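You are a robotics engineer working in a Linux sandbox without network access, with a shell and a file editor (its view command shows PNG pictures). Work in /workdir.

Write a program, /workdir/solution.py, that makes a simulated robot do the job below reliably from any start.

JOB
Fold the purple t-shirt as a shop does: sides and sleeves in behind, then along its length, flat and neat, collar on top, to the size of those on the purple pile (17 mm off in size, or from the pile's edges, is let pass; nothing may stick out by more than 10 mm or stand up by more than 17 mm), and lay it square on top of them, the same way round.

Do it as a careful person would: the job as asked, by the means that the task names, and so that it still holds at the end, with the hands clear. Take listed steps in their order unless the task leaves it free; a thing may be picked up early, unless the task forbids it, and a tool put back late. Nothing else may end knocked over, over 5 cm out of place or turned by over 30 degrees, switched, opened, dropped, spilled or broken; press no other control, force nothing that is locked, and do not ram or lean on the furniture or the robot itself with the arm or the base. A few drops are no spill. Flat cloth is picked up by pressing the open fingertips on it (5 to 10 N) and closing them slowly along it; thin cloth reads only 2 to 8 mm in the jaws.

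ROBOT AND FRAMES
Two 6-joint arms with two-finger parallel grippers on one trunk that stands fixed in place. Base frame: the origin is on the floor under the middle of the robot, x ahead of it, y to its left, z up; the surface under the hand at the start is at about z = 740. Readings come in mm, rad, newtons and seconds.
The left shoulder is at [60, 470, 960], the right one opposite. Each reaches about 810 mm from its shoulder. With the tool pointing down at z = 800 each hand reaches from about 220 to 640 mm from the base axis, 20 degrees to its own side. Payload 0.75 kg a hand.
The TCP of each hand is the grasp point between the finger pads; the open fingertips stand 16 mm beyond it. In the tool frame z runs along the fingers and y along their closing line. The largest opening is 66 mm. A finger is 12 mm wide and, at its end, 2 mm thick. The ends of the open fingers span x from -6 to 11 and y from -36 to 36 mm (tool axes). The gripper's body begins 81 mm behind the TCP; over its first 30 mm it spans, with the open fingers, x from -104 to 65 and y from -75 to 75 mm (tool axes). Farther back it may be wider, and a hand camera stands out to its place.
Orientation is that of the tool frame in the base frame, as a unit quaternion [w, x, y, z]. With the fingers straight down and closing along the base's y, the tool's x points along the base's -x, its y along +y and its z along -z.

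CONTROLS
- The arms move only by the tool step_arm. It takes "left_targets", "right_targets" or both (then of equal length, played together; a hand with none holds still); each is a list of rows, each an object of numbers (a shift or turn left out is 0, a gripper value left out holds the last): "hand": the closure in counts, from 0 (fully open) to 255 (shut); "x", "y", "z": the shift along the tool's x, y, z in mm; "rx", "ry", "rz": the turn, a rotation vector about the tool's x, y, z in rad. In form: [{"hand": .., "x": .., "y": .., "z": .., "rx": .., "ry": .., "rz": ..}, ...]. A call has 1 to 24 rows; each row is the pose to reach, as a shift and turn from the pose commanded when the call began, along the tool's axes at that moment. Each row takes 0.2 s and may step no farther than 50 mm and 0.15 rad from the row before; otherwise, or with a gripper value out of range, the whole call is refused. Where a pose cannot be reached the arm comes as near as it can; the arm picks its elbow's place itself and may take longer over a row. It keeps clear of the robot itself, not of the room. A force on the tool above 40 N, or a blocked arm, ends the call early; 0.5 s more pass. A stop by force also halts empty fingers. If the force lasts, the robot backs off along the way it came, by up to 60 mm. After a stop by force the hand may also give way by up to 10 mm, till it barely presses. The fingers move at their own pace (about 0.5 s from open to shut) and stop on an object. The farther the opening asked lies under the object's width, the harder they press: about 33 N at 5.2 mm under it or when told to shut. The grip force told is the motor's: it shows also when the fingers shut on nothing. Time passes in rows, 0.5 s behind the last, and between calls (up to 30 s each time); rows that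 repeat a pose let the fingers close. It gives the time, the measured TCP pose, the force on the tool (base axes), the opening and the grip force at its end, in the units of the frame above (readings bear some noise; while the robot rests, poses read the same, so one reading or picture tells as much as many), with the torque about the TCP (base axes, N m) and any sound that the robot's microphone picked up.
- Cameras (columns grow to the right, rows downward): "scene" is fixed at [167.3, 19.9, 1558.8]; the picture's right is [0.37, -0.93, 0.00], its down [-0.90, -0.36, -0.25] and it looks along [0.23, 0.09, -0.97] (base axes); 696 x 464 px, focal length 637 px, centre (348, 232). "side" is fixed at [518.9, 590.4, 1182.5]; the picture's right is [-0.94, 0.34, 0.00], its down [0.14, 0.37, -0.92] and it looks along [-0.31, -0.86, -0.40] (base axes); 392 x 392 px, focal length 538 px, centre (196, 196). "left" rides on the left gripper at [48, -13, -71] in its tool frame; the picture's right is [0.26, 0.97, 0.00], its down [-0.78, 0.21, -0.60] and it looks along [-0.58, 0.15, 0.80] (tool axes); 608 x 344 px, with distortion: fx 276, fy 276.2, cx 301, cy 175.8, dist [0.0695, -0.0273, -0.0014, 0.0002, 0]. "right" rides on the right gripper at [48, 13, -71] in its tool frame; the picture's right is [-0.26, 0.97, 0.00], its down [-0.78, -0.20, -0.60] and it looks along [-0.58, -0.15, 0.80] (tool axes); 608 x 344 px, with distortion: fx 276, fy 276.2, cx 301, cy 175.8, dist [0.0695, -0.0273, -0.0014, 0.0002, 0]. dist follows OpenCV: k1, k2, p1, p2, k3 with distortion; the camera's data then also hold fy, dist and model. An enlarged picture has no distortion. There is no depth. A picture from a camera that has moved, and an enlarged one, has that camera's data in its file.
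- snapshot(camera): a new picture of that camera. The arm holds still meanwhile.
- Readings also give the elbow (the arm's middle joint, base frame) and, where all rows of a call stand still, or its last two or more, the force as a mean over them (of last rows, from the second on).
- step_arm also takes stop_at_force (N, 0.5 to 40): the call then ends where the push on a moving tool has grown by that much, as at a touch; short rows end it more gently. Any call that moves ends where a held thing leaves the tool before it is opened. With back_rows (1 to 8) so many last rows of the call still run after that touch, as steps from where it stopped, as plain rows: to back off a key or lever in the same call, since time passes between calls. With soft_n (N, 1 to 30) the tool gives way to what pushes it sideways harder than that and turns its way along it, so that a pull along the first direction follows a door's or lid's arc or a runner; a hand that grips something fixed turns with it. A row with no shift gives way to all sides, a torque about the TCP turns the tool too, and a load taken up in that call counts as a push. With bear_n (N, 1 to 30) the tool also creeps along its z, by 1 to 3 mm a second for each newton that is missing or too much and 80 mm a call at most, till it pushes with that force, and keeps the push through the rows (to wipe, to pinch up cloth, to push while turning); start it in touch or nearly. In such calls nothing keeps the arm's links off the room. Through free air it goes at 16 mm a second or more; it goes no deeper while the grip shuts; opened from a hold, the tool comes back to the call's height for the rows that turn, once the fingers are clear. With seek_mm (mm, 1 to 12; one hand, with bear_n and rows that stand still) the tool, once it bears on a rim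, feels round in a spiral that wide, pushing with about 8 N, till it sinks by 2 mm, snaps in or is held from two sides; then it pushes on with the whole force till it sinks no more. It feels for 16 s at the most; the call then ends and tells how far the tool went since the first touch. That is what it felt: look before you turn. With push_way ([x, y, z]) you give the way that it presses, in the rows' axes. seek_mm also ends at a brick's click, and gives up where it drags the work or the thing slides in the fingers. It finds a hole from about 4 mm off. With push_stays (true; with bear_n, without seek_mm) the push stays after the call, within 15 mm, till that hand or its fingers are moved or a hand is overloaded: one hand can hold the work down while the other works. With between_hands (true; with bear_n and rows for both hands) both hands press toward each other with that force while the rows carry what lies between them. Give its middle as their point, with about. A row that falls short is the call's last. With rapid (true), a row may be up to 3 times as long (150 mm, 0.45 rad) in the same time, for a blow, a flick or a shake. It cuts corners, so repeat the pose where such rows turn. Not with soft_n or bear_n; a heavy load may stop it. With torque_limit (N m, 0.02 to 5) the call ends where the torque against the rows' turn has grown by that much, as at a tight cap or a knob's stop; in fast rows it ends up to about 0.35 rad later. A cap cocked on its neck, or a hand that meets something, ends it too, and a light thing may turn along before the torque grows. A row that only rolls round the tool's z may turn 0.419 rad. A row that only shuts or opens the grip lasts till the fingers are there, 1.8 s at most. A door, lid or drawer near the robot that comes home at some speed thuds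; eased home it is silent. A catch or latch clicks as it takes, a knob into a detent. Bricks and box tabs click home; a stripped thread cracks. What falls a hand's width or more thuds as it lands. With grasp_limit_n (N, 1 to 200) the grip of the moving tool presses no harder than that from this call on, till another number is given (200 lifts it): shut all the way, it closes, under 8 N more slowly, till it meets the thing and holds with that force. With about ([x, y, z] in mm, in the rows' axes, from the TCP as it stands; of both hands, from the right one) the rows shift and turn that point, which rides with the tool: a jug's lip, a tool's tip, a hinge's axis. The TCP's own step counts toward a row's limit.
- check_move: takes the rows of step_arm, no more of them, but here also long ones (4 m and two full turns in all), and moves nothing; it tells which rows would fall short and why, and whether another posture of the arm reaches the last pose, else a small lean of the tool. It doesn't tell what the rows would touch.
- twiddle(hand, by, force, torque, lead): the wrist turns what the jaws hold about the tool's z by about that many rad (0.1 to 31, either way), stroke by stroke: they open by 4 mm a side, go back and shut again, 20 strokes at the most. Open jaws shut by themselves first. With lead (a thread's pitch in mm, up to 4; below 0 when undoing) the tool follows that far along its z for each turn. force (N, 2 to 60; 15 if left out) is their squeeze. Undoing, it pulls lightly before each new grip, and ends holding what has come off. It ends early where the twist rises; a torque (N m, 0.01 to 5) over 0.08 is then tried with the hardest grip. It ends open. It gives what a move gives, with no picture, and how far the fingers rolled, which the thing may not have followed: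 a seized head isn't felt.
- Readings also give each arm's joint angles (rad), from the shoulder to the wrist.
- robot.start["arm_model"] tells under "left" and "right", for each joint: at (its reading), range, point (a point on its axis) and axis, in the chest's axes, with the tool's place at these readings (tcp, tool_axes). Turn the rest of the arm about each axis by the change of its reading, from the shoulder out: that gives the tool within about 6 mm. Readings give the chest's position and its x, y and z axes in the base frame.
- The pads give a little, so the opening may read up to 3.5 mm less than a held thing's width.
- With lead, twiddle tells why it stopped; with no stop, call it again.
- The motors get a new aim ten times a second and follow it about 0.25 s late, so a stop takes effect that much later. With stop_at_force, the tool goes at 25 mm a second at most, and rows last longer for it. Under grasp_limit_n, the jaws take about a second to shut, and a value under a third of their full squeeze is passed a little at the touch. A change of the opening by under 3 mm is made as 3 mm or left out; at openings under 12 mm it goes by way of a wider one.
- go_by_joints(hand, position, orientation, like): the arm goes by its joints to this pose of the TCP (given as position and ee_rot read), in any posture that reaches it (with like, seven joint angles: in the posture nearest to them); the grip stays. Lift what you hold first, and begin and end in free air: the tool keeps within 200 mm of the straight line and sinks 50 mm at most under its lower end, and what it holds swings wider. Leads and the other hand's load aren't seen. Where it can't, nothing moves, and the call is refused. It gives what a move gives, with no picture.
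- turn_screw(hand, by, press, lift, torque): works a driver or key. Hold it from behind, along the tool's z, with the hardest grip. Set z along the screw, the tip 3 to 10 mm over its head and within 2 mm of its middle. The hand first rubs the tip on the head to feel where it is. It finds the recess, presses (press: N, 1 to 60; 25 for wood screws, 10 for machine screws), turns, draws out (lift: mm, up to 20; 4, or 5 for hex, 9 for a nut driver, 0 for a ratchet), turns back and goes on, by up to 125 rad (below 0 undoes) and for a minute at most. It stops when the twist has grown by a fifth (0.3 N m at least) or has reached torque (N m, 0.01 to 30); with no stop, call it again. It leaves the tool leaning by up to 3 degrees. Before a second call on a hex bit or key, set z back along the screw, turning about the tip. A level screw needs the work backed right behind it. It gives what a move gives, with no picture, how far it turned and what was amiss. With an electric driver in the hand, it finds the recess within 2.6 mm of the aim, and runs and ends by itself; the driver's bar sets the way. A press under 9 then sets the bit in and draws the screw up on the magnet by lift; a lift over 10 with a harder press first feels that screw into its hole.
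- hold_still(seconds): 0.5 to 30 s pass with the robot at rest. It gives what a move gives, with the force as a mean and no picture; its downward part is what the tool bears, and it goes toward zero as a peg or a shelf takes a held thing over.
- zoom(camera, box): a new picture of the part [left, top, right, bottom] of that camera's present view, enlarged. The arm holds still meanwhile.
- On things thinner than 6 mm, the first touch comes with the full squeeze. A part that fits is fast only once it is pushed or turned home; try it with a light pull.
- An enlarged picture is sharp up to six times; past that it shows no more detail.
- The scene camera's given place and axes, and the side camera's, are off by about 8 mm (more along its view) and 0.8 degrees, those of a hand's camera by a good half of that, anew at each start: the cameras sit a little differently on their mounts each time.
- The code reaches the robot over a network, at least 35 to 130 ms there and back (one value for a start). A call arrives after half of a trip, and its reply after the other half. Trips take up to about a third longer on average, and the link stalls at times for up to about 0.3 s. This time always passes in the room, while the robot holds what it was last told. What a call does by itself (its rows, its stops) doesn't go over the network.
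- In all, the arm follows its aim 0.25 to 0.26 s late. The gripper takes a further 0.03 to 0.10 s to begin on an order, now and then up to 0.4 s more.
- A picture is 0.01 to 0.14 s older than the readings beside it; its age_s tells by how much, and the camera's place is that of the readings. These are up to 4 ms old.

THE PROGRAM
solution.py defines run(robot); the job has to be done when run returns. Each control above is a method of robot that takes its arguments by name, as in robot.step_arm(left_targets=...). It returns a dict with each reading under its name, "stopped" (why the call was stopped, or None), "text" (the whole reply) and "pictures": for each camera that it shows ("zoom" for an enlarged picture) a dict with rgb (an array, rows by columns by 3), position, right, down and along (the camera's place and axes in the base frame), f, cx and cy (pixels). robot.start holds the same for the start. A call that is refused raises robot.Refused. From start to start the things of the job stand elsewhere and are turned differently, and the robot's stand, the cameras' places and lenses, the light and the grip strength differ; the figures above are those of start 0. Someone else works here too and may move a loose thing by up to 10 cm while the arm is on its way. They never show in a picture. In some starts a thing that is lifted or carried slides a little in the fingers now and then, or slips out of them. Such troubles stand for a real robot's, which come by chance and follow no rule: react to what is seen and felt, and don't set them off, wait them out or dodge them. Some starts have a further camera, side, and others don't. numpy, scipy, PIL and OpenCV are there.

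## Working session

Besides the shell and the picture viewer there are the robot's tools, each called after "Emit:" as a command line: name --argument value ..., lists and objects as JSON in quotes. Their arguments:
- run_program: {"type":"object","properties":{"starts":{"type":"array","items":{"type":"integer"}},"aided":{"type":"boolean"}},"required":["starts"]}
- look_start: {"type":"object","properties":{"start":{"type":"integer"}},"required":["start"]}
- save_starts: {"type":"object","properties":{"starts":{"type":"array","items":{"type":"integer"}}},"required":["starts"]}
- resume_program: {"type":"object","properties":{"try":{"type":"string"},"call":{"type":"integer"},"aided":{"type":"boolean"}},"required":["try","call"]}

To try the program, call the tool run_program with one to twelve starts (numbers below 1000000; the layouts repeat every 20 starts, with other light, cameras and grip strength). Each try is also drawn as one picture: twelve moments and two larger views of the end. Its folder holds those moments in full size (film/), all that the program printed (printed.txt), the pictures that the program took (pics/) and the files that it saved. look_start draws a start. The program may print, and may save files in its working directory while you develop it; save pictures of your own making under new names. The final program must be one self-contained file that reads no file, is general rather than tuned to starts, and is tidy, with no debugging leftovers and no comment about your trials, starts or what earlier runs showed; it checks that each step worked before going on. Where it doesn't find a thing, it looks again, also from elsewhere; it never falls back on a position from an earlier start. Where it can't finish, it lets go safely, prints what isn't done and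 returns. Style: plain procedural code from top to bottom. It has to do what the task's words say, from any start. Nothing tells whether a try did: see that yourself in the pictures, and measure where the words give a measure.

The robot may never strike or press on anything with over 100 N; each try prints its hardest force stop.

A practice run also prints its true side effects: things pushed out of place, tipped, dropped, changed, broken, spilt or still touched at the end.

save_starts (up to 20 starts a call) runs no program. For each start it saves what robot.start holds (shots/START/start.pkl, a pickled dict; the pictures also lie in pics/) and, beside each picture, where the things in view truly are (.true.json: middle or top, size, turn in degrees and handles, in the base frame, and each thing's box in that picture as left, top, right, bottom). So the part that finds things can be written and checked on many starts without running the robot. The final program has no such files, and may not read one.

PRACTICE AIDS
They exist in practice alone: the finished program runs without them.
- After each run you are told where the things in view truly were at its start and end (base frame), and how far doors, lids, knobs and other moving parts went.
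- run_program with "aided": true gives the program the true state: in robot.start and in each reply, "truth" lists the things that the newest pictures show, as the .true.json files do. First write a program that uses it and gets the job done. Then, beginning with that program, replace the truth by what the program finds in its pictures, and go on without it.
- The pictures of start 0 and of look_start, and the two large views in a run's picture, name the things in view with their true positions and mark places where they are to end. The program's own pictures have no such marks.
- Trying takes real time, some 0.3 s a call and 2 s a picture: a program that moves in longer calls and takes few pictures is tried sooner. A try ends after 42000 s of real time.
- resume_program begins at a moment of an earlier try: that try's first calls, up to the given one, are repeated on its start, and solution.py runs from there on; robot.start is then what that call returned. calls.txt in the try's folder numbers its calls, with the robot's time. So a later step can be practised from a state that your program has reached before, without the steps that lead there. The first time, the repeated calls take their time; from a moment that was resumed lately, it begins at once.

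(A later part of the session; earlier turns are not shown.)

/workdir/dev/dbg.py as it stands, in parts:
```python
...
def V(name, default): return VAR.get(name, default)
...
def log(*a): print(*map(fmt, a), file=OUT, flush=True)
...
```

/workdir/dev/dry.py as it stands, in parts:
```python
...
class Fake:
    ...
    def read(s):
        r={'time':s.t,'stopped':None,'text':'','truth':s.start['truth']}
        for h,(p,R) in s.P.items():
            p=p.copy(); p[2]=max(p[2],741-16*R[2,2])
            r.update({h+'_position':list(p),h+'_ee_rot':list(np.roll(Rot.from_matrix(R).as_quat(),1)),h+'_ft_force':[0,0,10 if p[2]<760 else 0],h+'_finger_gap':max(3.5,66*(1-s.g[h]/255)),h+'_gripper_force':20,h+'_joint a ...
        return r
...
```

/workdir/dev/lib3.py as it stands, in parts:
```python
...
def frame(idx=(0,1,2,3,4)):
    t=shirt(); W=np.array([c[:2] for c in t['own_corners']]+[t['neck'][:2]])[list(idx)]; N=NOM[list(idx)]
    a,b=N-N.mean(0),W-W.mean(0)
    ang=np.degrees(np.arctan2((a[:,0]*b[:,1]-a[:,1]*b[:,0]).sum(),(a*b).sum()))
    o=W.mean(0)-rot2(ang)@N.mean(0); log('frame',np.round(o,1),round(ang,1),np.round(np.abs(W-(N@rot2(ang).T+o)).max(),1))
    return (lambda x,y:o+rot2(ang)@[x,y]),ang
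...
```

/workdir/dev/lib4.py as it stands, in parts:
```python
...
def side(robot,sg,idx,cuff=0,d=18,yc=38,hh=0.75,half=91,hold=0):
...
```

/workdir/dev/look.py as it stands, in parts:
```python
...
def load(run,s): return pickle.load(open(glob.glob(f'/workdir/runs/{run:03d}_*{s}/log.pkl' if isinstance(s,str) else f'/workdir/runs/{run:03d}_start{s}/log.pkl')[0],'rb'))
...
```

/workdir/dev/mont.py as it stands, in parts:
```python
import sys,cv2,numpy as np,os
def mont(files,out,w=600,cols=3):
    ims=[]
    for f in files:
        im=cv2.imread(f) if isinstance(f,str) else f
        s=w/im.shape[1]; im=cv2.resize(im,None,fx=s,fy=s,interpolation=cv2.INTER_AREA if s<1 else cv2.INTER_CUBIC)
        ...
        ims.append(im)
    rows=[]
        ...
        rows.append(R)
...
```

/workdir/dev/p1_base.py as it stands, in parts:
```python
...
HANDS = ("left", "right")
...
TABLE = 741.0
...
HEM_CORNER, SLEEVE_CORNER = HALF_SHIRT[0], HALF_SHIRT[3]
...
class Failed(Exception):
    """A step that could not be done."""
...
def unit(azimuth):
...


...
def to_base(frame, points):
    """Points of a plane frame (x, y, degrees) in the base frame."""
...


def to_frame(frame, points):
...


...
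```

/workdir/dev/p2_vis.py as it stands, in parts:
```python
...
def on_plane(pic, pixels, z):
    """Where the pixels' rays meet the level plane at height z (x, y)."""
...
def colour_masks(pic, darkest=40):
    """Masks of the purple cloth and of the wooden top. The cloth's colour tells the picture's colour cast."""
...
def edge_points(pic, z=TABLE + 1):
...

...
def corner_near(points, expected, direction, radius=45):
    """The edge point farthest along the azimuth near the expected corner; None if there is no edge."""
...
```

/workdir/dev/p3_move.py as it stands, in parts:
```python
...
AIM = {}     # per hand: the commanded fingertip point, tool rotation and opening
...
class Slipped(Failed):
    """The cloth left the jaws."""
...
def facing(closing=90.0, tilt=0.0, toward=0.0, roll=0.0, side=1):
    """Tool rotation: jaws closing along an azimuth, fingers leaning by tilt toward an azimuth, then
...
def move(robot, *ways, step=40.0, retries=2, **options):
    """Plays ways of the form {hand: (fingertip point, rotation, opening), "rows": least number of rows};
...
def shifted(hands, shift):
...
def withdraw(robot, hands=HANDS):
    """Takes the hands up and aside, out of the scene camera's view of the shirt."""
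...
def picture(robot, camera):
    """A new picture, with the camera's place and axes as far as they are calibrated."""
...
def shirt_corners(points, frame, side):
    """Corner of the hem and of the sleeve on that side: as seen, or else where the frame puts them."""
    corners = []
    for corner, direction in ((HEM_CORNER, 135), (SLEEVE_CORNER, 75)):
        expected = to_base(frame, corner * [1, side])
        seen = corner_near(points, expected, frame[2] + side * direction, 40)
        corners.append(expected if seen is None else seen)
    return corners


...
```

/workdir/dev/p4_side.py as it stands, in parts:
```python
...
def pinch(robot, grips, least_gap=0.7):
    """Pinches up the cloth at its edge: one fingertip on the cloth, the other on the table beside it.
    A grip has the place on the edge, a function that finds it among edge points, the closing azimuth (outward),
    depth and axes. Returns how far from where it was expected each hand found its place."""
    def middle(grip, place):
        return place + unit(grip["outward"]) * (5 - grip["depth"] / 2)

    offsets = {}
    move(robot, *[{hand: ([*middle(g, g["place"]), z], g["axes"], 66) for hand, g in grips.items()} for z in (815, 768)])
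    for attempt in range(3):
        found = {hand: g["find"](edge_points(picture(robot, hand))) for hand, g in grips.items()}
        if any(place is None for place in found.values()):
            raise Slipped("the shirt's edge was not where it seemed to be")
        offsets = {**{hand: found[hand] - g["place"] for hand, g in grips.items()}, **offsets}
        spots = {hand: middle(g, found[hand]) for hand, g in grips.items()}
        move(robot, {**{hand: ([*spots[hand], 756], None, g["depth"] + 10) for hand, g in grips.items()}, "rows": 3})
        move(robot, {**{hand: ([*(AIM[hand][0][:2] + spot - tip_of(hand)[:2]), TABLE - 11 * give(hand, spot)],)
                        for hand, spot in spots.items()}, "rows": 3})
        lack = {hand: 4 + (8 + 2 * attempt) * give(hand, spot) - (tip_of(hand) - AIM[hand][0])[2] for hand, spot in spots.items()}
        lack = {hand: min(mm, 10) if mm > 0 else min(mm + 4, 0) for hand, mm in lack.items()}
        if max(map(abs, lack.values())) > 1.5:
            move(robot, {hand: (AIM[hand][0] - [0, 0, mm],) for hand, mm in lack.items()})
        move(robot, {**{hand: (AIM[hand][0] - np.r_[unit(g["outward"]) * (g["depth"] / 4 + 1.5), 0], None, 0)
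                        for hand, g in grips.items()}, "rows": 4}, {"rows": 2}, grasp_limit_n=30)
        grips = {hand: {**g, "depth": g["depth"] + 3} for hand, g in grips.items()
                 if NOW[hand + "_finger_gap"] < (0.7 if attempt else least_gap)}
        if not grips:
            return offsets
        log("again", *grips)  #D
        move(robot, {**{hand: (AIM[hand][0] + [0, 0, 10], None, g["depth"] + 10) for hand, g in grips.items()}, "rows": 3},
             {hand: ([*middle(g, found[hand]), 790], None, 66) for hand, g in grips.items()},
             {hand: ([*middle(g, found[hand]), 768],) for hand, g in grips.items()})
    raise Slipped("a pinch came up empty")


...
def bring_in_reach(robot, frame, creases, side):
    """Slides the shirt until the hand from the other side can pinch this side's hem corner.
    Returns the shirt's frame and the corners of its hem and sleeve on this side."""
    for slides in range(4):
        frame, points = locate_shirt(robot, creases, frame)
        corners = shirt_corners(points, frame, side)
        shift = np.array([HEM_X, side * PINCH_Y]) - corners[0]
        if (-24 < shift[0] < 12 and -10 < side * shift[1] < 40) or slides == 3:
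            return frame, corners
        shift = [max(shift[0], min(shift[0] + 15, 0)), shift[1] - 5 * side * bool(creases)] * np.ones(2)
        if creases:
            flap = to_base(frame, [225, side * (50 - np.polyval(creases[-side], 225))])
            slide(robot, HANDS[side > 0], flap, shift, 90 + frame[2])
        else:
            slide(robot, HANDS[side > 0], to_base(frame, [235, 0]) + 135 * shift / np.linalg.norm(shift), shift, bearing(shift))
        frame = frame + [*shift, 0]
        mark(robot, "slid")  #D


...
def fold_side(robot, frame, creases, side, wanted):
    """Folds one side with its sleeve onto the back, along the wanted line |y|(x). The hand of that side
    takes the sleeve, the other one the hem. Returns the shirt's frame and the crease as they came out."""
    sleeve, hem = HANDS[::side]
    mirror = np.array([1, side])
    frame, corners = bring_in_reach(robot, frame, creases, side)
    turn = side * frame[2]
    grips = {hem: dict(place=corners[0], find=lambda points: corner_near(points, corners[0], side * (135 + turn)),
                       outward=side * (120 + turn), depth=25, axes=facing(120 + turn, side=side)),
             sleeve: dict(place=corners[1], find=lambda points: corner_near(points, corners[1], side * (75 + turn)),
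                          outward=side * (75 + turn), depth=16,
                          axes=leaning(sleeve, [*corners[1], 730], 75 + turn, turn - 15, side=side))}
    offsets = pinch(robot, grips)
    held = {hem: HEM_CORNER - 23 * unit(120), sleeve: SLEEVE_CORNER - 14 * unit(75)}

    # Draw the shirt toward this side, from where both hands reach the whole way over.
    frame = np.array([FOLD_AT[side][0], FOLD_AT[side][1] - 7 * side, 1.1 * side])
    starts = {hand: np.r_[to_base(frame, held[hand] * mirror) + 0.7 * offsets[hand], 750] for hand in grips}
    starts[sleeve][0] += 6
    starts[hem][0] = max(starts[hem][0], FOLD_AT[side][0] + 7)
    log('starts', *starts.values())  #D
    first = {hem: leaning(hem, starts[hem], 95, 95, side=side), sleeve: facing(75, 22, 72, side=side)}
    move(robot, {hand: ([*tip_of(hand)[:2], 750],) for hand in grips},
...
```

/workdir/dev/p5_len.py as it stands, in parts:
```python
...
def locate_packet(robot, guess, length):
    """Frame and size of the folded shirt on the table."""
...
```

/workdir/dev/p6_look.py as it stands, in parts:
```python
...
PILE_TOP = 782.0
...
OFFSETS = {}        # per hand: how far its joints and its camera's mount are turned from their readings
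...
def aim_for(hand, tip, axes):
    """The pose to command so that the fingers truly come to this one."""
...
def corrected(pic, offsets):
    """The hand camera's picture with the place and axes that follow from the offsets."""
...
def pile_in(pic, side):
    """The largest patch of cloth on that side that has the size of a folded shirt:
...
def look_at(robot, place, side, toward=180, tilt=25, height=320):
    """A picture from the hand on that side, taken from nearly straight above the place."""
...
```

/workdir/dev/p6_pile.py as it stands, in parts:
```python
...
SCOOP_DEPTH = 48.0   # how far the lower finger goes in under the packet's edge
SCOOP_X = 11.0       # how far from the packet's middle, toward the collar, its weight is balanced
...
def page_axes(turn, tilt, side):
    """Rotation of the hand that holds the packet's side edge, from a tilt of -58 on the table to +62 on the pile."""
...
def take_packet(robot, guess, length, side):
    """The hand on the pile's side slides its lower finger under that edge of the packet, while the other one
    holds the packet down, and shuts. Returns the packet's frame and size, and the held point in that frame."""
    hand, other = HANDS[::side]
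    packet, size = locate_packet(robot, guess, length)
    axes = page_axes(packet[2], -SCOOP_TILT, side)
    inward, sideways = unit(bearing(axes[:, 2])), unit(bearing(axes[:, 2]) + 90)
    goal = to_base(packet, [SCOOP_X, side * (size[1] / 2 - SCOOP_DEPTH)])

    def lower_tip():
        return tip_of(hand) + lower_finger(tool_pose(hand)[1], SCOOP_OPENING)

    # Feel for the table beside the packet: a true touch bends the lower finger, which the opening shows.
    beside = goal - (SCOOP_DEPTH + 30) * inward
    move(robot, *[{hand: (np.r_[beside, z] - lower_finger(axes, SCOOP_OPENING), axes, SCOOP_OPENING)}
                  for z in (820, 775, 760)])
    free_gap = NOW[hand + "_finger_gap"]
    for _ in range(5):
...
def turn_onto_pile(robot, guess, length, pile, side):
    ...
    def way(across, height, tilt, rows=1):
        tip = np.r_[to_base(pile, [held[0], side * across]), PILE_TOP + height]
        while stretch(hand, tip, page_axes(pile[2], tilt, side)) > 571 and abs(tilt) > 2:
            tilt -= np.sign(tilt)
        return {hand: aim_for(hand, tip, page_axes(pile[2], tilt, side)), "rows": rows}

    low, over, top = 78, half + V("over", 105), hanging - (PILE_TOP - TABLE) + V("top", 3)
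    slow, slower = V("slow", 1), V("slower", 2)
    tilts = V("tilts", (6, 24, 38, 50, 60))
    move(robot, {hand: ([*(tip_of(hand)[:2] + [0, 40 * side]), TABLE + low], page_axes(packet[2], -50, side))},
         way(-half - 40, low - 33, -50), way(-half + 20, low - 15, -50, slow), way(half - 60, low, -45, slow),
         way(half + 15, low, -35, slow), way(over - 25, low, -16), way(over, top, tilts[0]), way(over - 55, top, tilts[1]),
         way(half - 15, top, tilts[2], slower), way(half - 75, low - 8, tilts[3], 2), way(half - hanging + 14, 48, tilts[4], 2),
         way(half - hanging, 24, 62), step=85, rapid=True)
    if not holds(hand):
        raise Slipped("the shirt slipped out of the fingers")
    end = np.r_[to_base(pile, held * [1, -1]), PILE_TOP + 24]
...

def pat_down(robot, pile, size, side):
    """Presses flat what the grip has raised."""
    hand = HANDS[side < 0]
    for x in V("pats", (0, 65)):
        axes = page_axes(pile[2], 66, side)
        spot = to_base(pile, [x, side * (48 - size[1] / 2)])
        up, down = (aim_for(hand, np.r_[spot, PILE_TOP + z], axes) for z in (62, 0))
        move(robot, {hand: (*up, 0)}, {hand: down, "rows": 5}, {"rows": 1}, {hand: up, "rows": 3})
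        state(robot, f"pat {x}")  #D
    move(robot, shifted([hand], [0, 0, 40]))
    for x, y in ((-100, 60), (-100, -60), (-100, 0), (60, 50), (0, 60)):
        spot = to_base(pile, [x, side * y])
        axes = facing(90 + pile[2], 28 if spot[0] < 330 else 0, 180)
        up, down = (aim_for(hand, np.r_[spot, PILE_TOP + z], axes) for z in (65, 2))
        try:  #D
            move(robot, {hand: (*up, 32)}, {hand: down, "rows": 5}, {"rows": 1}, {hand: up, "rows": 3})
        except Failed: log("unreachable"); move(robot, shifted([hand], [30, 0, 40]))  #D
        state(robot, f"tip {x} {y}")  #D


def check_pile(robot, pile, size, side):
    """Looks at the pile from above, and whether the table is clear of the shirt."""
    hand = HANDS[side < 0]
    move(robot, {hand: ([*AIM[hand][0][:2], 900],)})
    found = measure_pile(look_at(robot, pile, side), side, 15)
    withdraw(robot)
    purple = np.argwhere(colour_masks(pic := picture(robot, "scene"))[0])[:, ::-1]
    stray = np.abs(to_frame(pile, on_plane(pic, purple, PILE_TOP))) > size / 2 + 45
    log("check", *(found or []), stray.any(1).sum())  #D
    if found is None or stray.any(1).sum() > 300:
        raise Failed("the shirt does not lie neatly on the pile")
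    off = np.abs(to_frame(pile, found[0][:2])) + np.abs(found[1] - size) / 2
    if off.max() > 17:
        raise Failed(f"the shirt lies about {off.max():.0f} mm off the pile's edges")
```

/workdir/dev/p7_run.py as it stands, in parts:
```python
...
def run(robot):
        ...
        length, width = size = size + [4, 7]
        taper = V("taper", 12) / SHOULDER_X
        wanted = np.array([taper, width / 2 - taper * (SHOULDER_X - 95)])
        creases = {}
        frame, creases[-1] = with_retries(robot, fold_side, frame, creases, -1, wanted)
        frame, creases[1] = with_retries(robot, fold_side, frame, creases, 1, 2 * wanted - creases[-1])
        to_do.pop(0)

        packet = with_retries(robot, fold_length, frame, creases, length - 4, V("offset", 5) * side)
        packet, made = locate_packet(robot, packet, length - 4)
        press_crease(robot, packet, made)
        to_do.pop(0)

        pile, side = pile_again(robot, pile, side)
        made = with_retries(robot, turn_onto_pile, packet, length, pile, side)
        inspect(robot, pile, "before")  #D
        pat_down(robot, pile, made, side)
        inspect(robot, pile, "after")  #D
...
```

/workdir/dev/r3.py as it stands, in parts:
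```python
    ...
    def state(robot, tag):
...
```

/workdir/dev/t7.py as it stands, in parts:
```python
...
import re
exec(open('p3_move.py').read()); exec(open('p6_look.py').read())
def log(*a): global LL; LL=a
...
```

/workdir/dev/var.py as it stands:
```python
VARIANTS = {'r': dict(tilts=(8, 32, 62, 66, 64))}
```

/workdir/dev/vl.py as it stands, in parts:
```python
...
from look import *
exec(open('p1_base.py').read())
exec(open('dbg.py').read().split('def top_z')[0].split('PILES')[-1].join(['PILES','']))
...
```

```bash
cd /workdir/dev && python3 - <<'EOF'
from look import *
L=load(31,918); tags=[x[0] for x in L]
for tag in ('packet','before'):
    for t in L[tags.index(tag)][1]['truth']:
        if 'shirt' in t['name']: print(tag,t)
EOF
tail -25 ../runs/031_start918/printed.txt; ls ../runs/031_start918; cat look.py
```

```text
packet {'name': 'purple t-shirt', 'centre': [376.0, 36.0, 753.0], 'corners': [[288.0, 124.0, 757.0], [278.0, -40.0, 765.0], [471.0, -67.0, 744.0], [485.0, 115.0, 743.0]], 'top_z': 788.0, 'own_corners': [[471.0, 17.0, 744.0], [484.0, 56.0, 745.0], [409.0, -24.0, 750.0], [406.0, 69.0, 755.0]], 'lies_open': 0.26, 'neck': [485.0, 24.0, 742.0]}
packet {'name': 'folded purple t-shirt', 'centre': [463.0, 511.0, 771.0], 'size': [189.0, 229.0, 21.0], 'yaw': -79.0, 'tilt': 0, 'foot_top_z': [761.0, 782.0]}
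packet {'name': 'folded purple t-shirt', 'centre': [476.0, 512.0, 750.0], 'size': [189.0, 229.0, 21.0], 'yaw': -81.0, 'tilt': 0, 'foot_top_z': [738.0, 762.0]}
before {'name': 'purple t-shirt', 'centre': [455.0, 510.0, 794.0], 'corners': [[535.0, 644.0, 782.0], [342.0, 562.0, 790.0], [381.0, 405.0, 800.0], [567.0, 447.0, 809.0]], 'top_z': 816.0, 'own_corners': [[546.0, 627.0, 785.0], [562.0, 498.0, 792.0], [475.0, 568.0, 788.0], [489.0, 478.0, 800.0]], 'lies_open': 0.28, 'neck': [551.0, 544.0, 792.0]}
before {'name': 'folded purple t-shirt', 'centre': [461.0, 514.0, 771.0], 'size': [189.0, 229.0, 21.0], 'yaw': -77.0, 'tilt': 0, 'foot_top_z': [761.0, 782.0]}
before {'name': 'folded purple t-shirt', 'centre': [476.0, 512.0, 750.0], 'size': [189.0, 229.0, 21.0], 'yaw': -81.0, 'tilt': 0, 'foot_top_z': [738.0, 762.0]}
The shirt lies folded on the pile.
calls.txt
film
film.png
log.pkl
out.txt
pics
printed.txt
solution.py
from vis0 import *
from mont import mont
import sys,glob,os
def top(pic,x0=170,x1=690,y0=-280,y1=320,s=0.75,z=745,C=None,R=None):
    xs=np.arange(x1,x0,-1/s); ys=np.arange(y1,y0,-1/s)
    Y,X=np.meshgrid(ys,xs); P=np.c_[X.ravel(),Y.ravel(),np.full(X.size,z)]
    C=np.array(pic.get('place',pic['position'])) if C is None else C; R=axes(pic) if R is None else R
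    c=(P-C)@R; n=c[:,:2]/np.maximum(c[:,2:],1); r2=(n*n).sum(1,keepdims=True); d=D(pic)
    n=n*(1+d[0]*np.minimum(r2,2)+d[1]*np.minimum(r2,2)**2)
    uv=(n*pic['f']+[pic['cx'],pic['cy']]).reshape(*X.shape,2).astype(np.float32)
    return np.ascontiguousarray(cv2.remap(pic['rgb'],uv[...,0],uv[...,1],cv2.INTER_CUBIC)[:,:,::-1])
def load(run,s): return pickle.load(open(glob.glob(f'/workdir/runs/{run:03d}_*{s}/log.pkl' if isinstance(s,str) else f'/workdir/runs/{run:03d}_start{s}/log.pkl')[0],'rb'))
def pics(L,tag,cam): return [r['pictures'][cam] for t,r,c in L if t==tag and cam in r.get('pictures',{})]
def lab(im,t):
    im=np.ascontiguousarray(im); cv2.putText(im,str(t),(4,18),0,0.6,(0,255,255),2); return im
def bgr(p): return np.ascontiguousarray(p['rgb'][:,:,::-1])
def bright(im): return np.clip(im*(215/np.percentile(im.max(2),90)),0,255).astype(np.uint8)
def fix(p):
    p=dict(p)
    if 'axes' not in p: p.update(axes=axes0(p),place=np.array(p['position'],float))
    return p
```

```bash
cd /workdir/dev && for s in 928 14 903 921; do echo == $s; grep -E "^(corner|again|starts|folded|shirt)|pinch|STOP" ../runs/031_start$s/out.txt | cut -c1-170 | head -42; done | grep -vE "^shirt" | awk '{print substr($0,1,150)}' | head -120
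```

```text
== 928
corner [10.7, -4.9]
corner [22.4, 5.5]
corner [2.2, 2.4]
corner [3.0, 2.0]
  t=34.1 fold_side>pinch | l [255.2, -63.9, 771.2] e=[3.0, 0.6, 3.2] F=[-4, 11, 3] g=65.9 | r [581.7, -161.7, 772.5] e=[-0.7, 3.4, 4.5] F=[-6, -3, 4] 
corner [-7.7, -8.4]
corner [-7.8, 4.7]
  t=35.4 fold_side>pinch | l [248.3, -71.0, 756.0] e=[3.8, 1.9, 0.0] F=[-7, 21, 4] g=34.9 | r [575.3, -157.7, 759.9] e=[0.7, 2.7, 3.9] F=[6, 3, 4] g=2
  t=36.6 fold_side>pinch | l [249.2, -76.6, 743.1] e=[8.6, -1.8, 14.9] F=[-5, 18, 17] g=35.6 | r [578.6, -155.7, 743.1] e=[4.7, 7.4, 16.2] F=[0, 1, 13
  t=38.4 fold_side>pinch | l [253.0, -76.8, 743.6] e=[8.5, -8.7, 15.4] F=[7, -20, 11] g=2.5 | r [577.4, -151.4, 743.5] e=[4.9, 6.4, 16.6] F=[-16, -10,
starts [251.0, -178.6, 750.0] [574.1, -276.1, 750.0]
folded [84.8, 90.7, 96.5] [82.9, 89.0, 95.0]
corner [1.7, -1.2]
corner [0.8, -0.3]
  t=62.5 fold_side>pinch | l [585.7, 153.5, 772.9] e=[-0.8, -2.0, 4.9] F=[-7, 4, 4] g=65.9 | r [253.2, 62.7, 772.5] e=[0.9, -0.4, 4.5] F=[-5, -12, 3] 
corner [-5.6, 6.4]
corner [-23.0, -0.4]
  t=63.8 fold_side>pinch | l [562.6, 157.1, 745.3] e=[-1.0, 2.1, -10.7] F=[20, -13, -6] g=25.9 | r [249.3, 67.6, 758.1] e=[2.6, -1.9, 2.1] F=[-7, -20,
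  t=65.1 fold_side>pinch | l [570.9, 150.5, 744.8] e=[6.4, -2.5, 17.6] F=[-14, 9, 16] g=25.6 | r [249.7, 75.3, 742.2] e=[5.6, 3.9, 13.9] F=[-7, -20, 1
  t=66.9 fold_side>pinch | l [570.8, 144.6, 745.0] e=[7.8, -3.2, 17.7] F=[-10, 6, 14] g=1.4 | r [252.5, 74.9, 742.3] e=[4.6, 10.3, 14.0] F=[8, 20, 9] 
starts [257.0, 161.3, 750.0] [569.5, 263.1, 750.0]
  t=68.7 with_retries>fold_side | l [570.9, 197.2, 750.5] e=[1.4, -65.9, 0.5] F=[9, -5, -1] g=0.0 | r [257.4, 114.0, 751.7] e=[0.4, -47.3, 1.7] F=[2, 
corner [1.5, -12.7]
corner [4.1, -9.3]
  t=86.8 fold_side>pinch | l [594.2, 75.5, 771.1] e=[-1.8, -1.0, 3.1] F=[-14, 11, 4] g=65.9 | r [252.1, 56.2, 774.2] e=[-0.8, 1.6, 6.2] F=[-4, -10, 3]
corner [-0.3, 4.7]
corner [-22.4, -3.4]
  t=88.1 fold_side>pinch | l [576.0, 76.7, 749.0] e=[2.3, 3.6, -7.0] F=[18, -15, -5] g=25.9 | r [253.3, 58.0, 759.9] e=[0.6, -1.3, 3.9] F=[-7, -19, 3]
  t=89.3 fold_side>pinch | l [581.0, 67.7, 748.6] e=[9.6, -1.9, 24.1] F=[-11, 10, 15] g=25.9 | r [254.0, 63.2, 742.3] e=[2.0, 2.7, 13.7] F=[-6, -18, 1
  t=90.1 fold_side>pinch | l [581.3, 67.3, 748.7] e=[9.9, -2.3, 20.0] F=[-11, 11, 14] g=25.9 | r [254.0, 63.4, 742.3] e=[2.0, 2.9, 13.7] F=[-5, -18, 1
  t=91.8 fold_side>pinch | l [577.2, 61.8, 748.6] e=[8.5, -2.9, 19.9] F=[-12, 10, 11] g=1.4 | r [255.3, 63.4, 742.1] e=[1.2, 10.3, 13.5] F=[7, 20, 8] 
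starts [258.5, 160.1, 750.0] [569.9, 261.0, 750.0]
  t=94.3 with_retries>fold_side | l [570.6, 225.5, 749.3] e=[0.7, -35.5, -0.7] F=[9, -6, 0] g=0.0 | r [256.4, 142.9, 750.0] e=[-2.1, -17.2, -0.0] F=[-
== 14
corner [20.0, 0.2]
corner [24.9, 3.8]
corner [2.8, 3.5]
corner [-0.2, 3.1]
corner [3.2, 1.4]
corner [-2.4, 5.0]
  t=33.6 fold_side>pinch | l [256.4, -61.3, 772.1] e=[1.8, -0.6, 4.1] F=[0, -1, 3] g=65.9 | r [580.2, -157.2, 773.1] e=[-0.7, 2.7, 5.1] F=[-2, -2, 4] 
corner [-1.1, -4.0]
corner [-0.3, -1.4]
  t=34.9 fold_side>pinch | l [257.4, -61.1, 756.5] e=[3.9, 3.5, 0.5] F=[-6, 17, 4] g=34.9 | r [582.3, -157.0, 762.8] e=[1.7, 4.2, 6.8] F=[3, 2, 5] g=2
  t=36.1 fold_side>pinch | l [256.9, -67.9, 740.1] e=[7.2, 0.3, 11.7] F=[-5, 14, 15] g=35.3 | r [583.8, -156.6, 744.4] e=[5.0, 8.9, 17.7] F=[9, 7, 14]
  t=37.8 fold_side>pinch | l [259.5, -68.7, 740.0] e=[5.9, -7.2, 11.6] F=[6, -17, 9] g=1.8 | r [583.3, -153.6, 744.1] e=[5.8, 6.6, 17.4] F=[-17, -9, 1
starts [251.9, -175.6, 750.0] [579.3, -280.3, 750.0]
folded [87.2, 90.3, 93.4] [84.1, 90.1, 96.2]
corner [2.3, -1.5]
corner [11.5, 2.8]
  t=61.7 fold_side>pinch | l [577.3, 153.0, 773.1] e=[1.0, -3.3, 5.1] F=[2, -2, 4] g=65.9 | r [256.0, 62.9, 770.6] e=[2.0, 0.1, 2.6] F=[-4, -10, 4] g=
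corner [-5.4, 1.2]
corner [-13.3, 1.1]
  t=63.0 fold_side>pinch | l [560.4, 160.3, 743.0] e=[-2.6, 2.9, -13.0] F=[21, -12, -6] g=25.6 | r [253.9, 65.7, 762.3] e=[5.3, 1.7, 6.3] F=[1, 4, 4] 
  t=64.2 fold_side>pinch | l [570.0, 153.2, 742.1] e=[4.3, -1.2, 14.8] F=[-10, 7, 14] g=25.6 | r [251.9, 66.9, 743.5] e=[8.6, 4.5, 15.0] F=[3, 6, 15] 
  t=65.9 fold_side>pinch | l [570.5, 146.0, 742.8] e=[6.2, -3.2, 15.5] F=[-14, 8, 14] g=1.8 | r [256.7, 65.5, 744.4] e=[9.5, 9.9, 15.9] F=[8, 19, 11] 
starts [257.0, 157.6, 750.0] [576.3, 264.1, 750.0]
corner [8.3, -16.2]
corner [16.2, -5.7]
  t=85.1 fold_side>pinch | l [564.2, 187.0, 772.2] e=[1.2, -1.5, 4.2] F=[2, -1, 4] g=65.9 | r [252.7, 74.8, 774.5] e=[3.3, 1.4, 6.5] F=[2, 5, 5] g=65.
corner [-5.2, 0.2]
corner [-13.7, -4.2]
  t=86.4 fold_side>pinch | l [545.2, 186.7, 742.5] e=[-4.1, 2.3, -13.5] F=[20, -12, -8] g=25.9 | r [248.4, 74.7, 760.6] e=[4.1, 1.2, 4.6] F=[2, 7, 4] 
  t=87.5 fold_side>pinch | l [555.8, 179.9, 740.7] e=[2.5, -2.1, 12.2] F=[-12, 8, 14] g=25.9 | r [247.5, 75.3, 743.4] e=[7.4, 3.0, 15.2] F=[3, 9, 17] 
  t=89.3 fold_side>pinch | l [557.3, 173.6, 741.1] e=[5.2, -3.1, 12.6] F=[-9, 5, 12] g=2.2 | r [251.5, 76.0, 744.3] e=[7.3, 10.3, 16.1] F=[4, 10, 12] 
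starts [257.0, 156.9, 750.0] [575.9, 260.4, 750.0]
== 903
corner [12.1, 3.7]
corner [10.8, 1.1]
corner [2.2, 3.5]
corner [-0.5, 3.1]
corner [3.0, 2.6]
corner [-24.1, 9.0]
  t=36.7 fold_side>pinch | l [264.5, -70.5, 774.6] e=[3.0, -1.5, 6.6] F=[0, -2, 5] g=65.9 | r [569.9, -143.6, 772.6] e=[-1.4, 3.9, 4.6] F=[-2, -1, 4] 
corner [1.1, 8.1]
corner [12.9, -10.0]
  t=38.1 fold_side>pinch | l [262.7, -60.8, 752.9] e=[0.0, 0.1, -3.1] F=[5, -13, 0] g=35.1 | r [583.6, -154.9, 758.0] e=[-0.6, 2.7, 2.0] F=[-18, -11, 
  t=39.3 fold_side>pinch | l [265.0, -65.5, 744.0] e=[2.5, -4.5, 15.6] F=[-3, 6, 15] g=35.5 | r [588.2, -152.6, 743.0] e=[3.3, 7.6, 16.5] F=[-12, -8, 
  t=41.1 fold_side>pinch | l [272.0, -63.7, 744.4] e=[5.9, -9.5, 16.0] F=[6, -16, 11] g=2.1 | r [588.4, -149.0, 743.2] e=[5.1, 6.0, 16.7] F=[-15, -9, 
starts [253.5, -167.1, 750.0] [588.6, -286.4, 750.0]
folded [74.3, 72.3, 70.2] [82.3, 88.3, 94.3]
corner [1.4, -1.9]
corner [4.9, 0.7]
  t=65.2 fold_side>pinch | l [587.9, 143.9, 772.9] e=[-0.1, -3.1, 4.9] F=[-2, 2, 4] g=65.9 | r [257.7, 64.1, 772.7] e=[1.8, 0.7, 4.7] F=[0, -3, 5] g=6
corner [4.0, -4.6]
corner [-27.1, 11.9]
  t=66.8 fold_side>pinch | l [559.3, 160.9, 745.0] e=[-1.7, 2.0, -11.0] F=[18, -12, -4] g=25.8 | r [261.0, 61.3, 761.2] e=[1.1, 2.5, 5.2] F=[1, 3, 3] 
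  t=68.0 fold_side>pinch | l [568.8, 153.5, 744.2] e=[6.0, -3.5, 16.7] F=[-11, 7, 16] g=25.6 | r [261.5, 62.4, 741.9] e=[2.7, 6.1, 13.4] F=[3, 10, 13]
  t=69.8 fold_side>pinch | l [568.0, 148.1, 743.7] e=[6.9, -3.5, 16.2] F=[-12, 9, 14] g=1.7 | r [266.7, 59.8, 742.3] e=[4.3, 10.4, 13.8] F=[6, 16, 9] 
starts [261.5, 153.5, 750.0] [566.6, 271.7, 750.0]
folded [95.7, 106.3, 116.9] [90.3, 104.4, 118.5]
  t=84.8 fold_length>pinch | l [247.9, 79.0, 774.0] e=[1.1, 0.4, 6.0] F=[-1, 2, 4] g=65.9 | r [253.8, -26.1, 770.4] e=[1.1, -0.6, 2.4] F=[-4, -7, 4] g
  t=86.2 fold_length>pinch | l [253.0, 83.6, 762.3] e=[0.7, -3.1, 6.3] F=[1, -1, 5] g=48.1 | r [254.2, -27.7, 761.6] e=[2.1, 3.9, 5.6] F=[1, 1, 4] g=4
  t=87.4 fold_length>pinch | l [254.5, 83.4, 750.9] e=[2.9, -6.3, 17.1] F=[-5, 12, 28] g=49.4 | r [254.6, -27.5, 746.5] e=[4.6, 8.1, 14.5] F=[-1, -2, 
  t=88.2 fold_length>pinch | l [254.3, 83.6, 750.8] e=[2.7, -6.1, 13.1] F=[-3, 8, 19] g=48.9 | r [254.6, -27.4, 746.5] e=[4.6, 8.2, 14.5] F=[-1, -3, 1
  t=90.0 fold_length>pinch | l [262.2, 77.1, 751.7] e=[0.8, -7.7, 14.0] F=[-7, 8, 18] g=4.0 | r [262.2, -20.6, 747.4] e=[3.1, 9.0, 15.3] F=[-6, -8, 19
again [364.8, 427.2, -16.2] [218.6, 174.8]
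== 921
corner [17.0, -2.3]
corner [10.1, 0.1]
corner [2.0, 2.1]
corner [1.7, 2.8]
  t=34.6 fold_side>pinch | l [256.5, -61.6, 767.8] e=[1.9, 2.6, -0.2] F=[-5, 17, 3] g=65.9 | r [584.0, -161.6, 767.8] e=[-2.5, 2.6, -0.2] F=[-17, -10,
corner [-4.8, 1.7]
corner [-8.7, 2.1]
  t=36.1 fold_side>pinch | l [254.4, -63.6, 760.4] e=[4.6, -1.1, 4.4] F=[1, -2, 4] g=35.1 | r [577.8, -161.5, 751.5] e=[-0.0, 0.6, -4.5] F=[11, 7, 0] 
  t=37.2 fold_side>pinch | l [251.4, -64.8, 740.2] e=[6.2, -3.4, 11.7] F=[5, -9, 12] g=35.5 | r [582.7, -157.7, 741.9] e=[4.8, 4.9, 15.0] F=[0, 0, 12]
  t=39.0 fold_side>pinch | l [255.6, -63.4, 740.8] e=[6.5, -8.8, 12.3] F=[6, -16, 9] g=1.9 | r [581.7, -151.1, 742.2] e=[5.3, 6.2, 15.3] F=[-16, -9, 1
starts [251.0, -171.6, 750.0] [573.5, -277.9, 750.0]
folded [87.9, 91.3, 94.8] [83.7, 89.7, 95.7]
corner [1.1, -1.6]
corner [1.2, 0.4]
  t=63.7 fold_side>pinch | l [587.9, 152.4, 773.1] e=[-0.9, -2.7, 5.1] F=[1, -1, 3] g=65.9 | r [255.4, 67.3, 773.2] e=[1.4, 0.1, 5.2] F=[-2, -4, 3] g=
corner [1.0, 1.1]
corner [-21.5, 7.1]
  t=65.2 fold_side>pinch | l [565.1, 164.7, 743.8] e=[-2.2, 2.5, -12.2] F=[17, -11, -5] g=25.9 | r [256.2, 68.4, 759.6] e=[1.2, 0.1, 3.6] F=[-3, -5, 5
  t=66.4 fold_side>pinch | l [575.6, 157.3, 743.6] e=[6.0, -2.4, 16.3] F=[-10, 6, 15] g=25.5 | r [257.0, 70.5, 739.8] e=[3.2, 2.3, 11.6] F=[-5, -15, 1
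  t=67.2 fold_side>pinch | l [575.7, 157.2, 743.6] e=[6.1, -2.5, 16.3] F=[-10, 6, 14] g=25.5 | r [257.3, 71.6, 740.2] e=[3.5, 3.4, 13.7] F=[-5, -15, 1
  t=69.0 fold_side>pinch | l [575.4, 150.2, 743.9] e=[7.4, -4.3, 16.6] F=[-12, 8, 14] g=0.0 | r [263.1, 69.4, 739.6] e=[5.5, 8.0, 13.1] F=[6, 16, 10] 
```

```bash
cd /workdir/dev && for s in 905 11 14; do echo == $s; grep -E "pat_down|^#(pat|tip)|unreach" ../runs/031_start$s/out.txt | cut -c1-190; done; python3 - <<'EOF'
from look import *
exec(open('p1_base.py').read())
for s in (905,11,14,921,923,19,12,918,928,2,17):
    L=load(31,s); tags=[x[0] for x in L]; i=tags.index('before'); j=tags.index('after'); o=[]
    for t,r,c in L[i:j]:
        if t!='move': continue
        T=r['truth']; sh=[x for x in T if x['name']=='purple t-shirt'][0]; p=[x for x in T if x['name'].startswith('folded') and x['centre'][2]>760]
        if not p: continue
        f=np.r_[p[0]['centre'][:2],p[0]['yaw']+90]
        o.append(np.round(to_frame(f,sh['centre'][:2])).astype(int).tolist())
    print(s,o)
EOF
```

```text
== 905
  t=160.4 _run_code>pat_down | l [393.3, 431.1, 790.3] e=[-1.7, -4.5, -42.3] F=[-4, -2, 4] g=0.0 STOP stopped in row 10 (left hand): the force on the tool passed its limit at 40 N (the readi
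  t=161.3 _run_code>pat_down | l [395.8, 439.8, 827.0] e=[0.8, 4.2, -5.5] F=[5, -4, -10] g=0.0
#pat 0 top [817.0] pile [415.0, 474.0, 771.0, -118.0]
  t=163.6 _run_code>pat_down | l [453.3, 393.8, 790.3] e=[1.3, -9.9, -39.9] F=[1, -6, 3] g=0.0 STOP stopped in row 9 (left hand): the force on the tool passed its limit at 40 N (the readings
  t=164.6 _run_code>pat_down | l [450.9, 411.3, 822.7] e=[-1.1, 7.5, -7.4] F=[8, -4, -10] g=0.0
#pat 65 top [817.0] pile [416.0, 474.0, 771.0, -118.0]
  t=165.3 _run_code>pat_down | l [451.6, 411.1, 863.1] e=[-0.4, 7.3, -7.0] F=[6, -5, -6] g=0.0
  t=169.7 _run_code>pat_down | l [350.9, 577.7, 825.7] e=[-10.0, 2.6, -9.9] F=[0, 0, -8] g=31.9
#tip -100 60 top [816.0] pile [417.0, 472.0, 771.0, -119.0]
  t=172.9 _run_code>pat_down | l [295.4, 475.7, 830.0] e=[-6.6, 4.6, -7.4] F=[-1, 0, -9] g=31.9
#tip -100 -60 top [818.0] pile [430.0, 468.0, 771.0, -118.0]
  t=176.0 _run_code>pat_down | l [323.6, 526.2, 828.8] e=[-8.0, 3.1, -8.2] F=[-1, -1, -9] g=31.9
#tip -100 0 top [820.0] pile [430.0, 468.0, 771.0, -118.0]
  t=179.4 _run_code>pat_down | l [485.6, 497.9, 816.2] e=[-10.0, 8.8, -15.3] F=[1, 0, -8] g=31.9
#tip 60 50 top [817.0] pile [430.0, 468.0, 771.0, -118.0]
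  t=182.2 _run_code>pat_down | l [437.8, 533.6, 819.8] e=[-10.3, 6.7, -13.2] F=[1, 0, -9] g=31.9
#tip 0 60 top [813.0] pile [425.0, 463.0, 771.0, -115.0]
== 11
  t=155.0 _run_code>pat_down | l [343.9, 378.4, 826.6] e=[0.3, -1.9, -7.0] F=[8, -6, -9] g=0.0
#pat 0 top [824.0] pile [330.0, 419.0, 771.0, -59.0]
  t=157.8 _run_code>pat_down | l [398.5, 414.3, 823.8] e=[-0.5, -1.3, -8.2] F=[10, -6, -8] g=0.0
#pat 65 top [824.0] pile [330.0, 419.0, 771.0, -59.0]
  t=158.5 _run_code>pat_down | l [398.8, 414.2, 863.4] e=[-0.2, -1.4, -8.6] F=[11, -6, -7] g=0.0
  t=162.7 _run_code>pat_down | l [211.5, 405.3, 841.1] e=[-1.6, -1.6, -3.8] F=[-1, 0, -9] g=32.0
#tip -100 60 top [824.0] pile [330.0, 419.0, 771.0, -59.0]
  t=165.6 _run_code>pat_down | l [273.5, 305.2, 839.1] e=[-2.6, -0.8, -5.4] F=[-1, 0, -7] g=32.0
#tip -100 -60 top [824.0] pile [330.0, 419.0, 771.0, -59.0]
  t=168.4 _run_code>pat_down | l [242.7, 356.0, 841.1] e=[-1.8, -0.4, -3.7] F=[-1, 0, -8] g=32.0
#tip -100 0 top [824.0] pile [334.0, 422.0, 771.0, -58.0]
  t=171.8 _run_code>pat_down | l [351.7, 484.9, 835.4] e=[-3.5, -3.5, -8.0] F=[1, 1, -8] g=32.0
#tip 60 50 top [820.0] pile [334.0, 422.0, 771.0, -58.0]
  t=174.9 _run_code>pat_down | l [296.2, 459.3, 838.1] e=[-2.2, -2.0, -4.7] F=[0, 0, -8] g=32.0
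#tip 0 60 top [817.0] pile [334.0, 422.0, 771.0, -58.0]
== 14
  t=180.8 _run_code>pat_down | l [481.4, 462.7, 831.4] e=[-0.7, -1.7, -9.5] F=[12, -6, -8] g=0.0
#pat 0 top [815.0] pile [461.0, 506.0, 771.0, -72.0]
  t=183.6 _run_code>pat_down | l [543.1, 483.0, 827.9] e=[-0.7, -1.6, -12.7] F=[16, -6, -9] g=0.0
#pat 65 top [814.0] pile [461.0, 506.0, 771.0, -72.0]
  t=184.4 _run_code>pat_down | l [544.5, 482.1, 867.9] e=[0.6, -2.6, -12.6] F=[16, -7, -8] g=0.0
  t=188.7 _run_code>pat_down | l [341.4, 525.2, 833.8] e=[-3.3, -3.5, -5.6] F=[0, 0, -8] g=32.0
#tip -100 60 top [813.0] pile [461.0, 506.0, 771.0, -72.0]
  t=191.7 _run_code>pat_down | l [381.3, 416.7, 832.9] e=[-4.1, -1.8, -6.1] F=[0, 0, -8] g=32.0
#tip -100 -60 top [813.0] pile [461.0, 506.0, 771.0, -72.0]
  t=194.5 _run_code>pat_down | l [360.4, 471.0, 833.7] e=[-4.6, -2.8, -5.5] F=[1, 0, -7] g=32.0
#tip -100 0 top [813.0] pile [461.0, 506.0, 771.0, -72.0]
  t=197.8 _run_code>pat_down | l [495.7, 567.4, 823.5] e=[-5.1, -4.3, -14.1] F=[1, 0, -8] g=32.0
#tip 60 50 top [813.0] pile [461.0, 506.0, 771.0, -72.0]
  t=200.6 _run_code>pat_down | l [435.8, 555.5, 828.7] e=[-4.2, -5.7, -9.6] F=[0, 0, -7] g=32.0
#tip 0 60 top [812.0] pile [461.0, 506.0, 771.0, -72.0]
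905 [[-13, 7], [-12, -1], [-12, -1], [-6, -17], [-6, -17], [-6, -17], [-10, -13], [-28, -17], [-30, -18], [-28, -6], [-28, 7], [-28, 7], [-28, 7]]
11 [[-13, -3], [-13, -4], [-12, -4], [-12, -4], [-16, -4], [-20, -8], [-33, -8], [-33, -8], [-33, -8], [-33, -8], [-33, -8]]
14 [[-10, -2], [-10, -3], [-9, -3], [-9, -3], [-15, 2], [-16, 2], [-16, 1], [-16, 1], [-16, 2], [-16, 2], [-16, 2]]
921 [[-13, 0], [-13, -1], [-12, -2], [-12, -2], [-22, 6], [-36, 0], [-39, 0], [-39, 0], [-39, 3], [-39, 3], [-39, 3]]
923 [[-14, -2], [-14, -8], [-11, -18], [-11, -18], [-24, -5], [-43, -16], [-44, -16], [-44, -16], [-44, -16], [-44, -16], [-44, -16], [-44, -16]]
19 [[-16, 0], [-15, -1], [-15, -1], [-15, -1], [-16, -1], [-17, -1], [-17, -1], [-17, -1], [-18, 0], [-18, 0], [-18, 0]]
12 [[-4, -5], [-4, -5], [-2, -6], [-2, -6], [-4, -5], [-6, -6], [-7, -6], [-6, -6], [-6, -6], [-6, -6], [-6, -6]]
918 [[-7, -3], [-6, -4], [-6, -4], [-6, -4], [-8, -2], [-8, -3], [-9, -3], [-9, -3], [-9, -3], [-9, -3], [-9, -3]]
928 [[-11, -3], [-11, -4], [-10, -5], [-10, -5], [-11, -4], [-12, -5], [-12, -5], [-12, -4], [-12, -4], [-12, -4], [-12, -4]]
2 [[-13, -15], [-13, -15], [-12, -16], [-12, -16], [-22, -12], [-24, -13], [-26, -13], [-26, -13], [-26, -13], [-26, -13], [-26, -13]]
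17 [[-11, -4], [-10, -7], [-10, -8], [-10, -8], [-19, -2], [-28, -8], [-28, -8], [-28, -8], [-29, -7], [-29, -7], [-29, -7]]
```

```bash
cd /workdir/dev && mkdir -p old031 && cp p[1-7]_*.py old031/ && python3 - <<'EOF'
import re
def sub(f,a,b):
    s=open(f).read(); assert s.count(a)==1,(f,a,s.count(a)); open(f,'w').write(s.replace(a,b))
sub('p3_move.py','''    """Corner of the hem and of the sleeve on that side: as seen, or else where the frame puts them."""
    corners = []
    for corner, direction in ((HEM_CORNER, 135), (SLEEVE_CORNER, 75)):
        expected = to_base(frame, corner * [1, side])
        seen = corner_near(points, expected, frame[2] + side * direction, 40)
        corners.append(expected if seen is None else seen)
    return corners
''','''    """Corners of the hem and of the sleeve on that side, and whether each is wholly in view;
    one that is not is taken to be where the frame puts it."""
    corners, in_view = [], []
    for corner, direction in ((HEM_CORNER, 135), (SLEEVE_CORNER, 75)):
        expected, direction = to_base(frame, corner * [1, side]), frame[2] + side * direction
        seen = corner_near(points, expected, direction, 40)
        flanks = [0] if seen is None else (points[np.linalg.norm(points - seen, axis=1) < 24] - seen) @ unit(direction + 90)
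        in_view.append(min(-min(flanks), max(flanks)) > 9)
        corners.append(seen if in_view[-1] else expected)
    log("view", in_view)  #D
    return corners, in_view
''')
sub('p4_side.py','''    Returns the shirt's frame and the corners of its hem and sleeve on this side."""''','''    Returns the shirt's frame, the corners of its hem and sleeve on this side, and whether each is in view."""''')
sub('p4_side.py','corners = shirt_corners(points, frame, side)','corners, in_view = shirt_corners(points, frame, side)')
sub('p4_side.py','return frame, corners\n','return frame, corners, in_view\n')
sub('p4_side.py','frame, corners = bring_in_reach','frame, corners, in_view = bring_in_reach')
sub('p4_side.py','''    offsets = pinch(robot, grips)
''','''    offsets = pinch(robot, grips)
    offsets = {hem: offsets[hem] * in_view[0], sleeve: offsets[sleeve] * in_view[1]}
''')
sub('p4_side.py','''    offsets = {}
    move(robot, *[{hand: ([*middle(g, g["place"]), z], g["axes"], 66) for hand, g in grips.items()} for z in (815, 768)])
    for attempt in range(3):
        found = {hand: g["find"](edge_points(picture(robot, hand))) for hand, g in grips.items()}
        if any(place is None for place in found.values()):
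            raise Slipped("the shirt's edge was not where it seemed to be")
        offsets''','''    def look_from_above(places, height):
        move(robot, *[{hand: ([*middle(g, places[hand]), z], g["axes"], 66) for hand, g in grips.items()}
                      for z in (height, 768)])
        found = {hand: g["find"](edge_points(picture(robot, hand))) for hand, g in grips.items()}
        if any(place is None for place in found.values()):
            raise Slipped("the shirt's edge was not where it seemed to be")
        return found

    offsets, found = {}, {hand: g["place"] for hand, g in grips.items()}
    for attempt in range(3):
        # A soft arm sinks when it moves sideways, so a large correction is made from higher up.
        expected, found = found, look_from_above(found, 795 if attempt else 815)
        if max(np.linalg.norm(found[hand] - expected[hand]) for hand in grips) > 10:
            found = look_from_above(found, 800)
        offsets''')
sub('p4_side.py','''        move(robot, {**{hand: (AIM[hand][0] + [0, 0, 10], None, g["depth"] + 10) for hand, g in grips.items()}, "rows": 3},
             {hand: ([*middle(g, found[hand]), 790], None, 66) for hand, g in grips.items()},
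             {hand: ([*middle(g, found[hand]), 768],) for hand, g in grips.items()})
''','''        move(robot, {**{hand: (AIM[hand][0] + [0, 0, 10], None, g["depth"] + 10) for hand, g in grips.items()}, "rows": 3},
             shifted(grips, [0, 0, 45]))
''')
sub('p6_pile.py','''    goal = to_base(packet, [SCOOP_X, side * (size[1] / 2 - SCOOP_DEPTH)])
''','''    goal = to_base(packet, [SCOOP_X, side * (size[1] / 2 - SCOOP_DEPTH)])
    axes = aim_for(hand, np.r_[goal, TABLE + 25], axes)[1]
''')
sub('p6_pile.py','(6, 24, 38, 50, 60)','(8, 32, 62, 66, 64)')
s=open('p6_pile.py').read()
s=s[:s.index('def pat_down')]+'''def pat_down(robot, pile, size, side):
    """Presses flat, with a light touch, what the grip and the turn have raised."""
    hand = HANDS[side < 0]
    for x in V("pats", ()):
        axes = page_axes(pile[2], 62, side)
        spot = to_base(pile, [x, side * (48 - size[1] / 2)])
        up, near, down = (aim_for(hand, np.r_[spot, PILE_TOP + z], axes) for z in (70, 36, -4))
        move(robot, {hand: (*up, 0)}, {hand: near, "rows": 2})
        move(robot, {hand: down}, step=5, stop_at_force=4)
        move(robot, {hand: up, "rows": 3})
        state(robot, f"pat {x}")  #D
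    move(robot, shifted([hand], [0, 0, 40]))
    for x, y in V("tips", ((10, -58), (65, -52), (-62, -55), (-62, 55), (0, 58), (60, 52))):
        spot = to_base(pile, [x, side * y])
        axes = facing(90 + pile[2], np.clip((330 - spot[0]) / 3, 0, 28), 180)
        up, near, down = (aim_for(hand, np.r_[spot, PILE_TOP + z], axes) for z in (70, 36, -4))
        move(robot, {hand: (*up, 32)}, {hand: near, "rows": 2})
        move(robot, {hand: down}, step=5, stop_at_force=4)
        move(robot, {hand: up, "rows": 3})
        state(robot, f"tip {x} {y}")  #D


def check_pile(robot, pile, size, side):
    """Looks whether the table is clear of the shirt, and from above whether the pile has kept its outline."""
    hand = HANDS[side < 0]
    move(robot, {hand: ([*AIM[hand][0][:2], 900],)})
    for view in ((180, 25, 320), (90 + side * pile[2], 30, 290)):
        pic = corrected(look_at(robot, pile, side, *view), OFFSETS[hand])
        seen = pile_in(pic, side)
        if seen is not None:
            break
    withdraw(robot)
    scene = picture(robot, "scene")
    purple = on_plane(scene, np.argwhere(colour_masks(scene)[0])[:, ::-1], PILE_TOP)
    if seen is None or (np.abs(to_frame(pile, purple)) > size / 2 + 45).any(1).sum() > 300:
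        raise Failed("the shirt does not lie neatly on the pile")
    beyond = np.percentile((np.abs(to_frame(pile, on_plane(pic, seen[0], PILE_TOP + 8))) - size / 2).max(1), 97)
    log("check", beyond)  #D
    if beyond > 17:
        raise Failed(f"the shirt lies about {beyond:.0f} mm off the pile's edges")

'''
open('p6_pile.py','w').write(s)
sub('p7_run.py','creases, length - 4, V("offset", 5) * side)','creases, length, V("offset", 8) * side)')
sub('p7_run.py','locate_packet(robot, packet, length - 4)','locate_packet(robot, packet, length)')
open('var.py','w').write('VARIANTS = {s: dict(pats=(0, 65), tips=((-62, -55), (-62, 55), (0, 58), (60, 52))) for s in (2, 905, 17, 928, 19)}\n')
EOF
./mk.sh && sed -n 1,60p dry2.py && time CL=3 python3 dry2.py 2 6 11 4 9 5 2>&1 | tail -30
```

```text
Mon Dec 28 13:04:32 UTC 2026
import sys,os,numpy as np
from dry import Fake
os.makedirs('/tmp/dry',exist_ok=True); os.chdir('/tmp/dry')
for n in map(int,sys.argv[1:]):
    g={}; exec(compile(open('/workdir/solution.py').read(),'sol','exec'),g); g['DRY']=True
    f=Fake(n%20); pile=np.array(g['PILES'][n%20],float) if 'PILES' in g else np.array([380,480,10.])
    def loc(robot,creases,guess=None,part=None): return (np.array([200,19.7,0.]) if guess is None else np.array(guess,float)),None
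    g['locate_shirt']=loc; g['corner_near']=lambda pic,e,*a,**k:e; g['fit_shape']=lambda p,poly,fr,*a,**k:np.array(fr,float)
    g['side_line']=lambda *a,**k:np.array([12/431,82.5]); g['fingertip_in']=lambda p,e,*a:e[:2]
    g['calibrate_mount']=lambda h,p:g['MOUNT'].update({h:np.array([48,-13*g['SIGN'][h],-71.])})
    g['calibrate_scene']=lambda p,f:(g['SCENE'].update(place=p['place'],axes=p['axes']),f)[1]
    g['edge_points']=lambda *a:np.c_[np.full(60,236+218.),np.linspace(-20,90,60)]
    g['end_of']=lambda p,f,span,*a:-4; g['collar_of']=lambda p,f,e,*a:e
    g['pile_in']=lambda p,s:(np.zeros((9,2)),pile); g['fit_offsets']=lambda *a:np.radians([0,0,0,0,float(os.environ.get('ROLL',0)),0,0,0,0,0])
    g['measure_pile']=lambda *a:(pile,np.array([219,176.])); g['measure_packet']=lambda p,fr,*a:(np.array(fr),np.array([223,183.]))
    print('start',n); g['run'](f); print(' time',round(f.t),'calls',f.calls)
sol:885: RuntimeWarning: invalid value encountered in cast
start 2
Traceback (most recent call last):
  File "/workdir/dev/dry2.py", line 16, in <module>
    print('start',n); g['run'](f); print(' time',round(f.t),'calls',f.calls)
                      ~~~~~~~~^^^
  File "sol", line 1266, in run
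  File "sol", line 1175, in run
  File "sol", line 403, in with_retries
  File "sol", line 671, in fold_side
  File "sol", line 639, in bring_in_reach
  File "sol", line 518, in shirt_corners
TypeError: unsupported operand type(s) for -: 'NoneType' and 'float'
real	0m5.969s
user	0m5.999s
sys	0m0.072s
```

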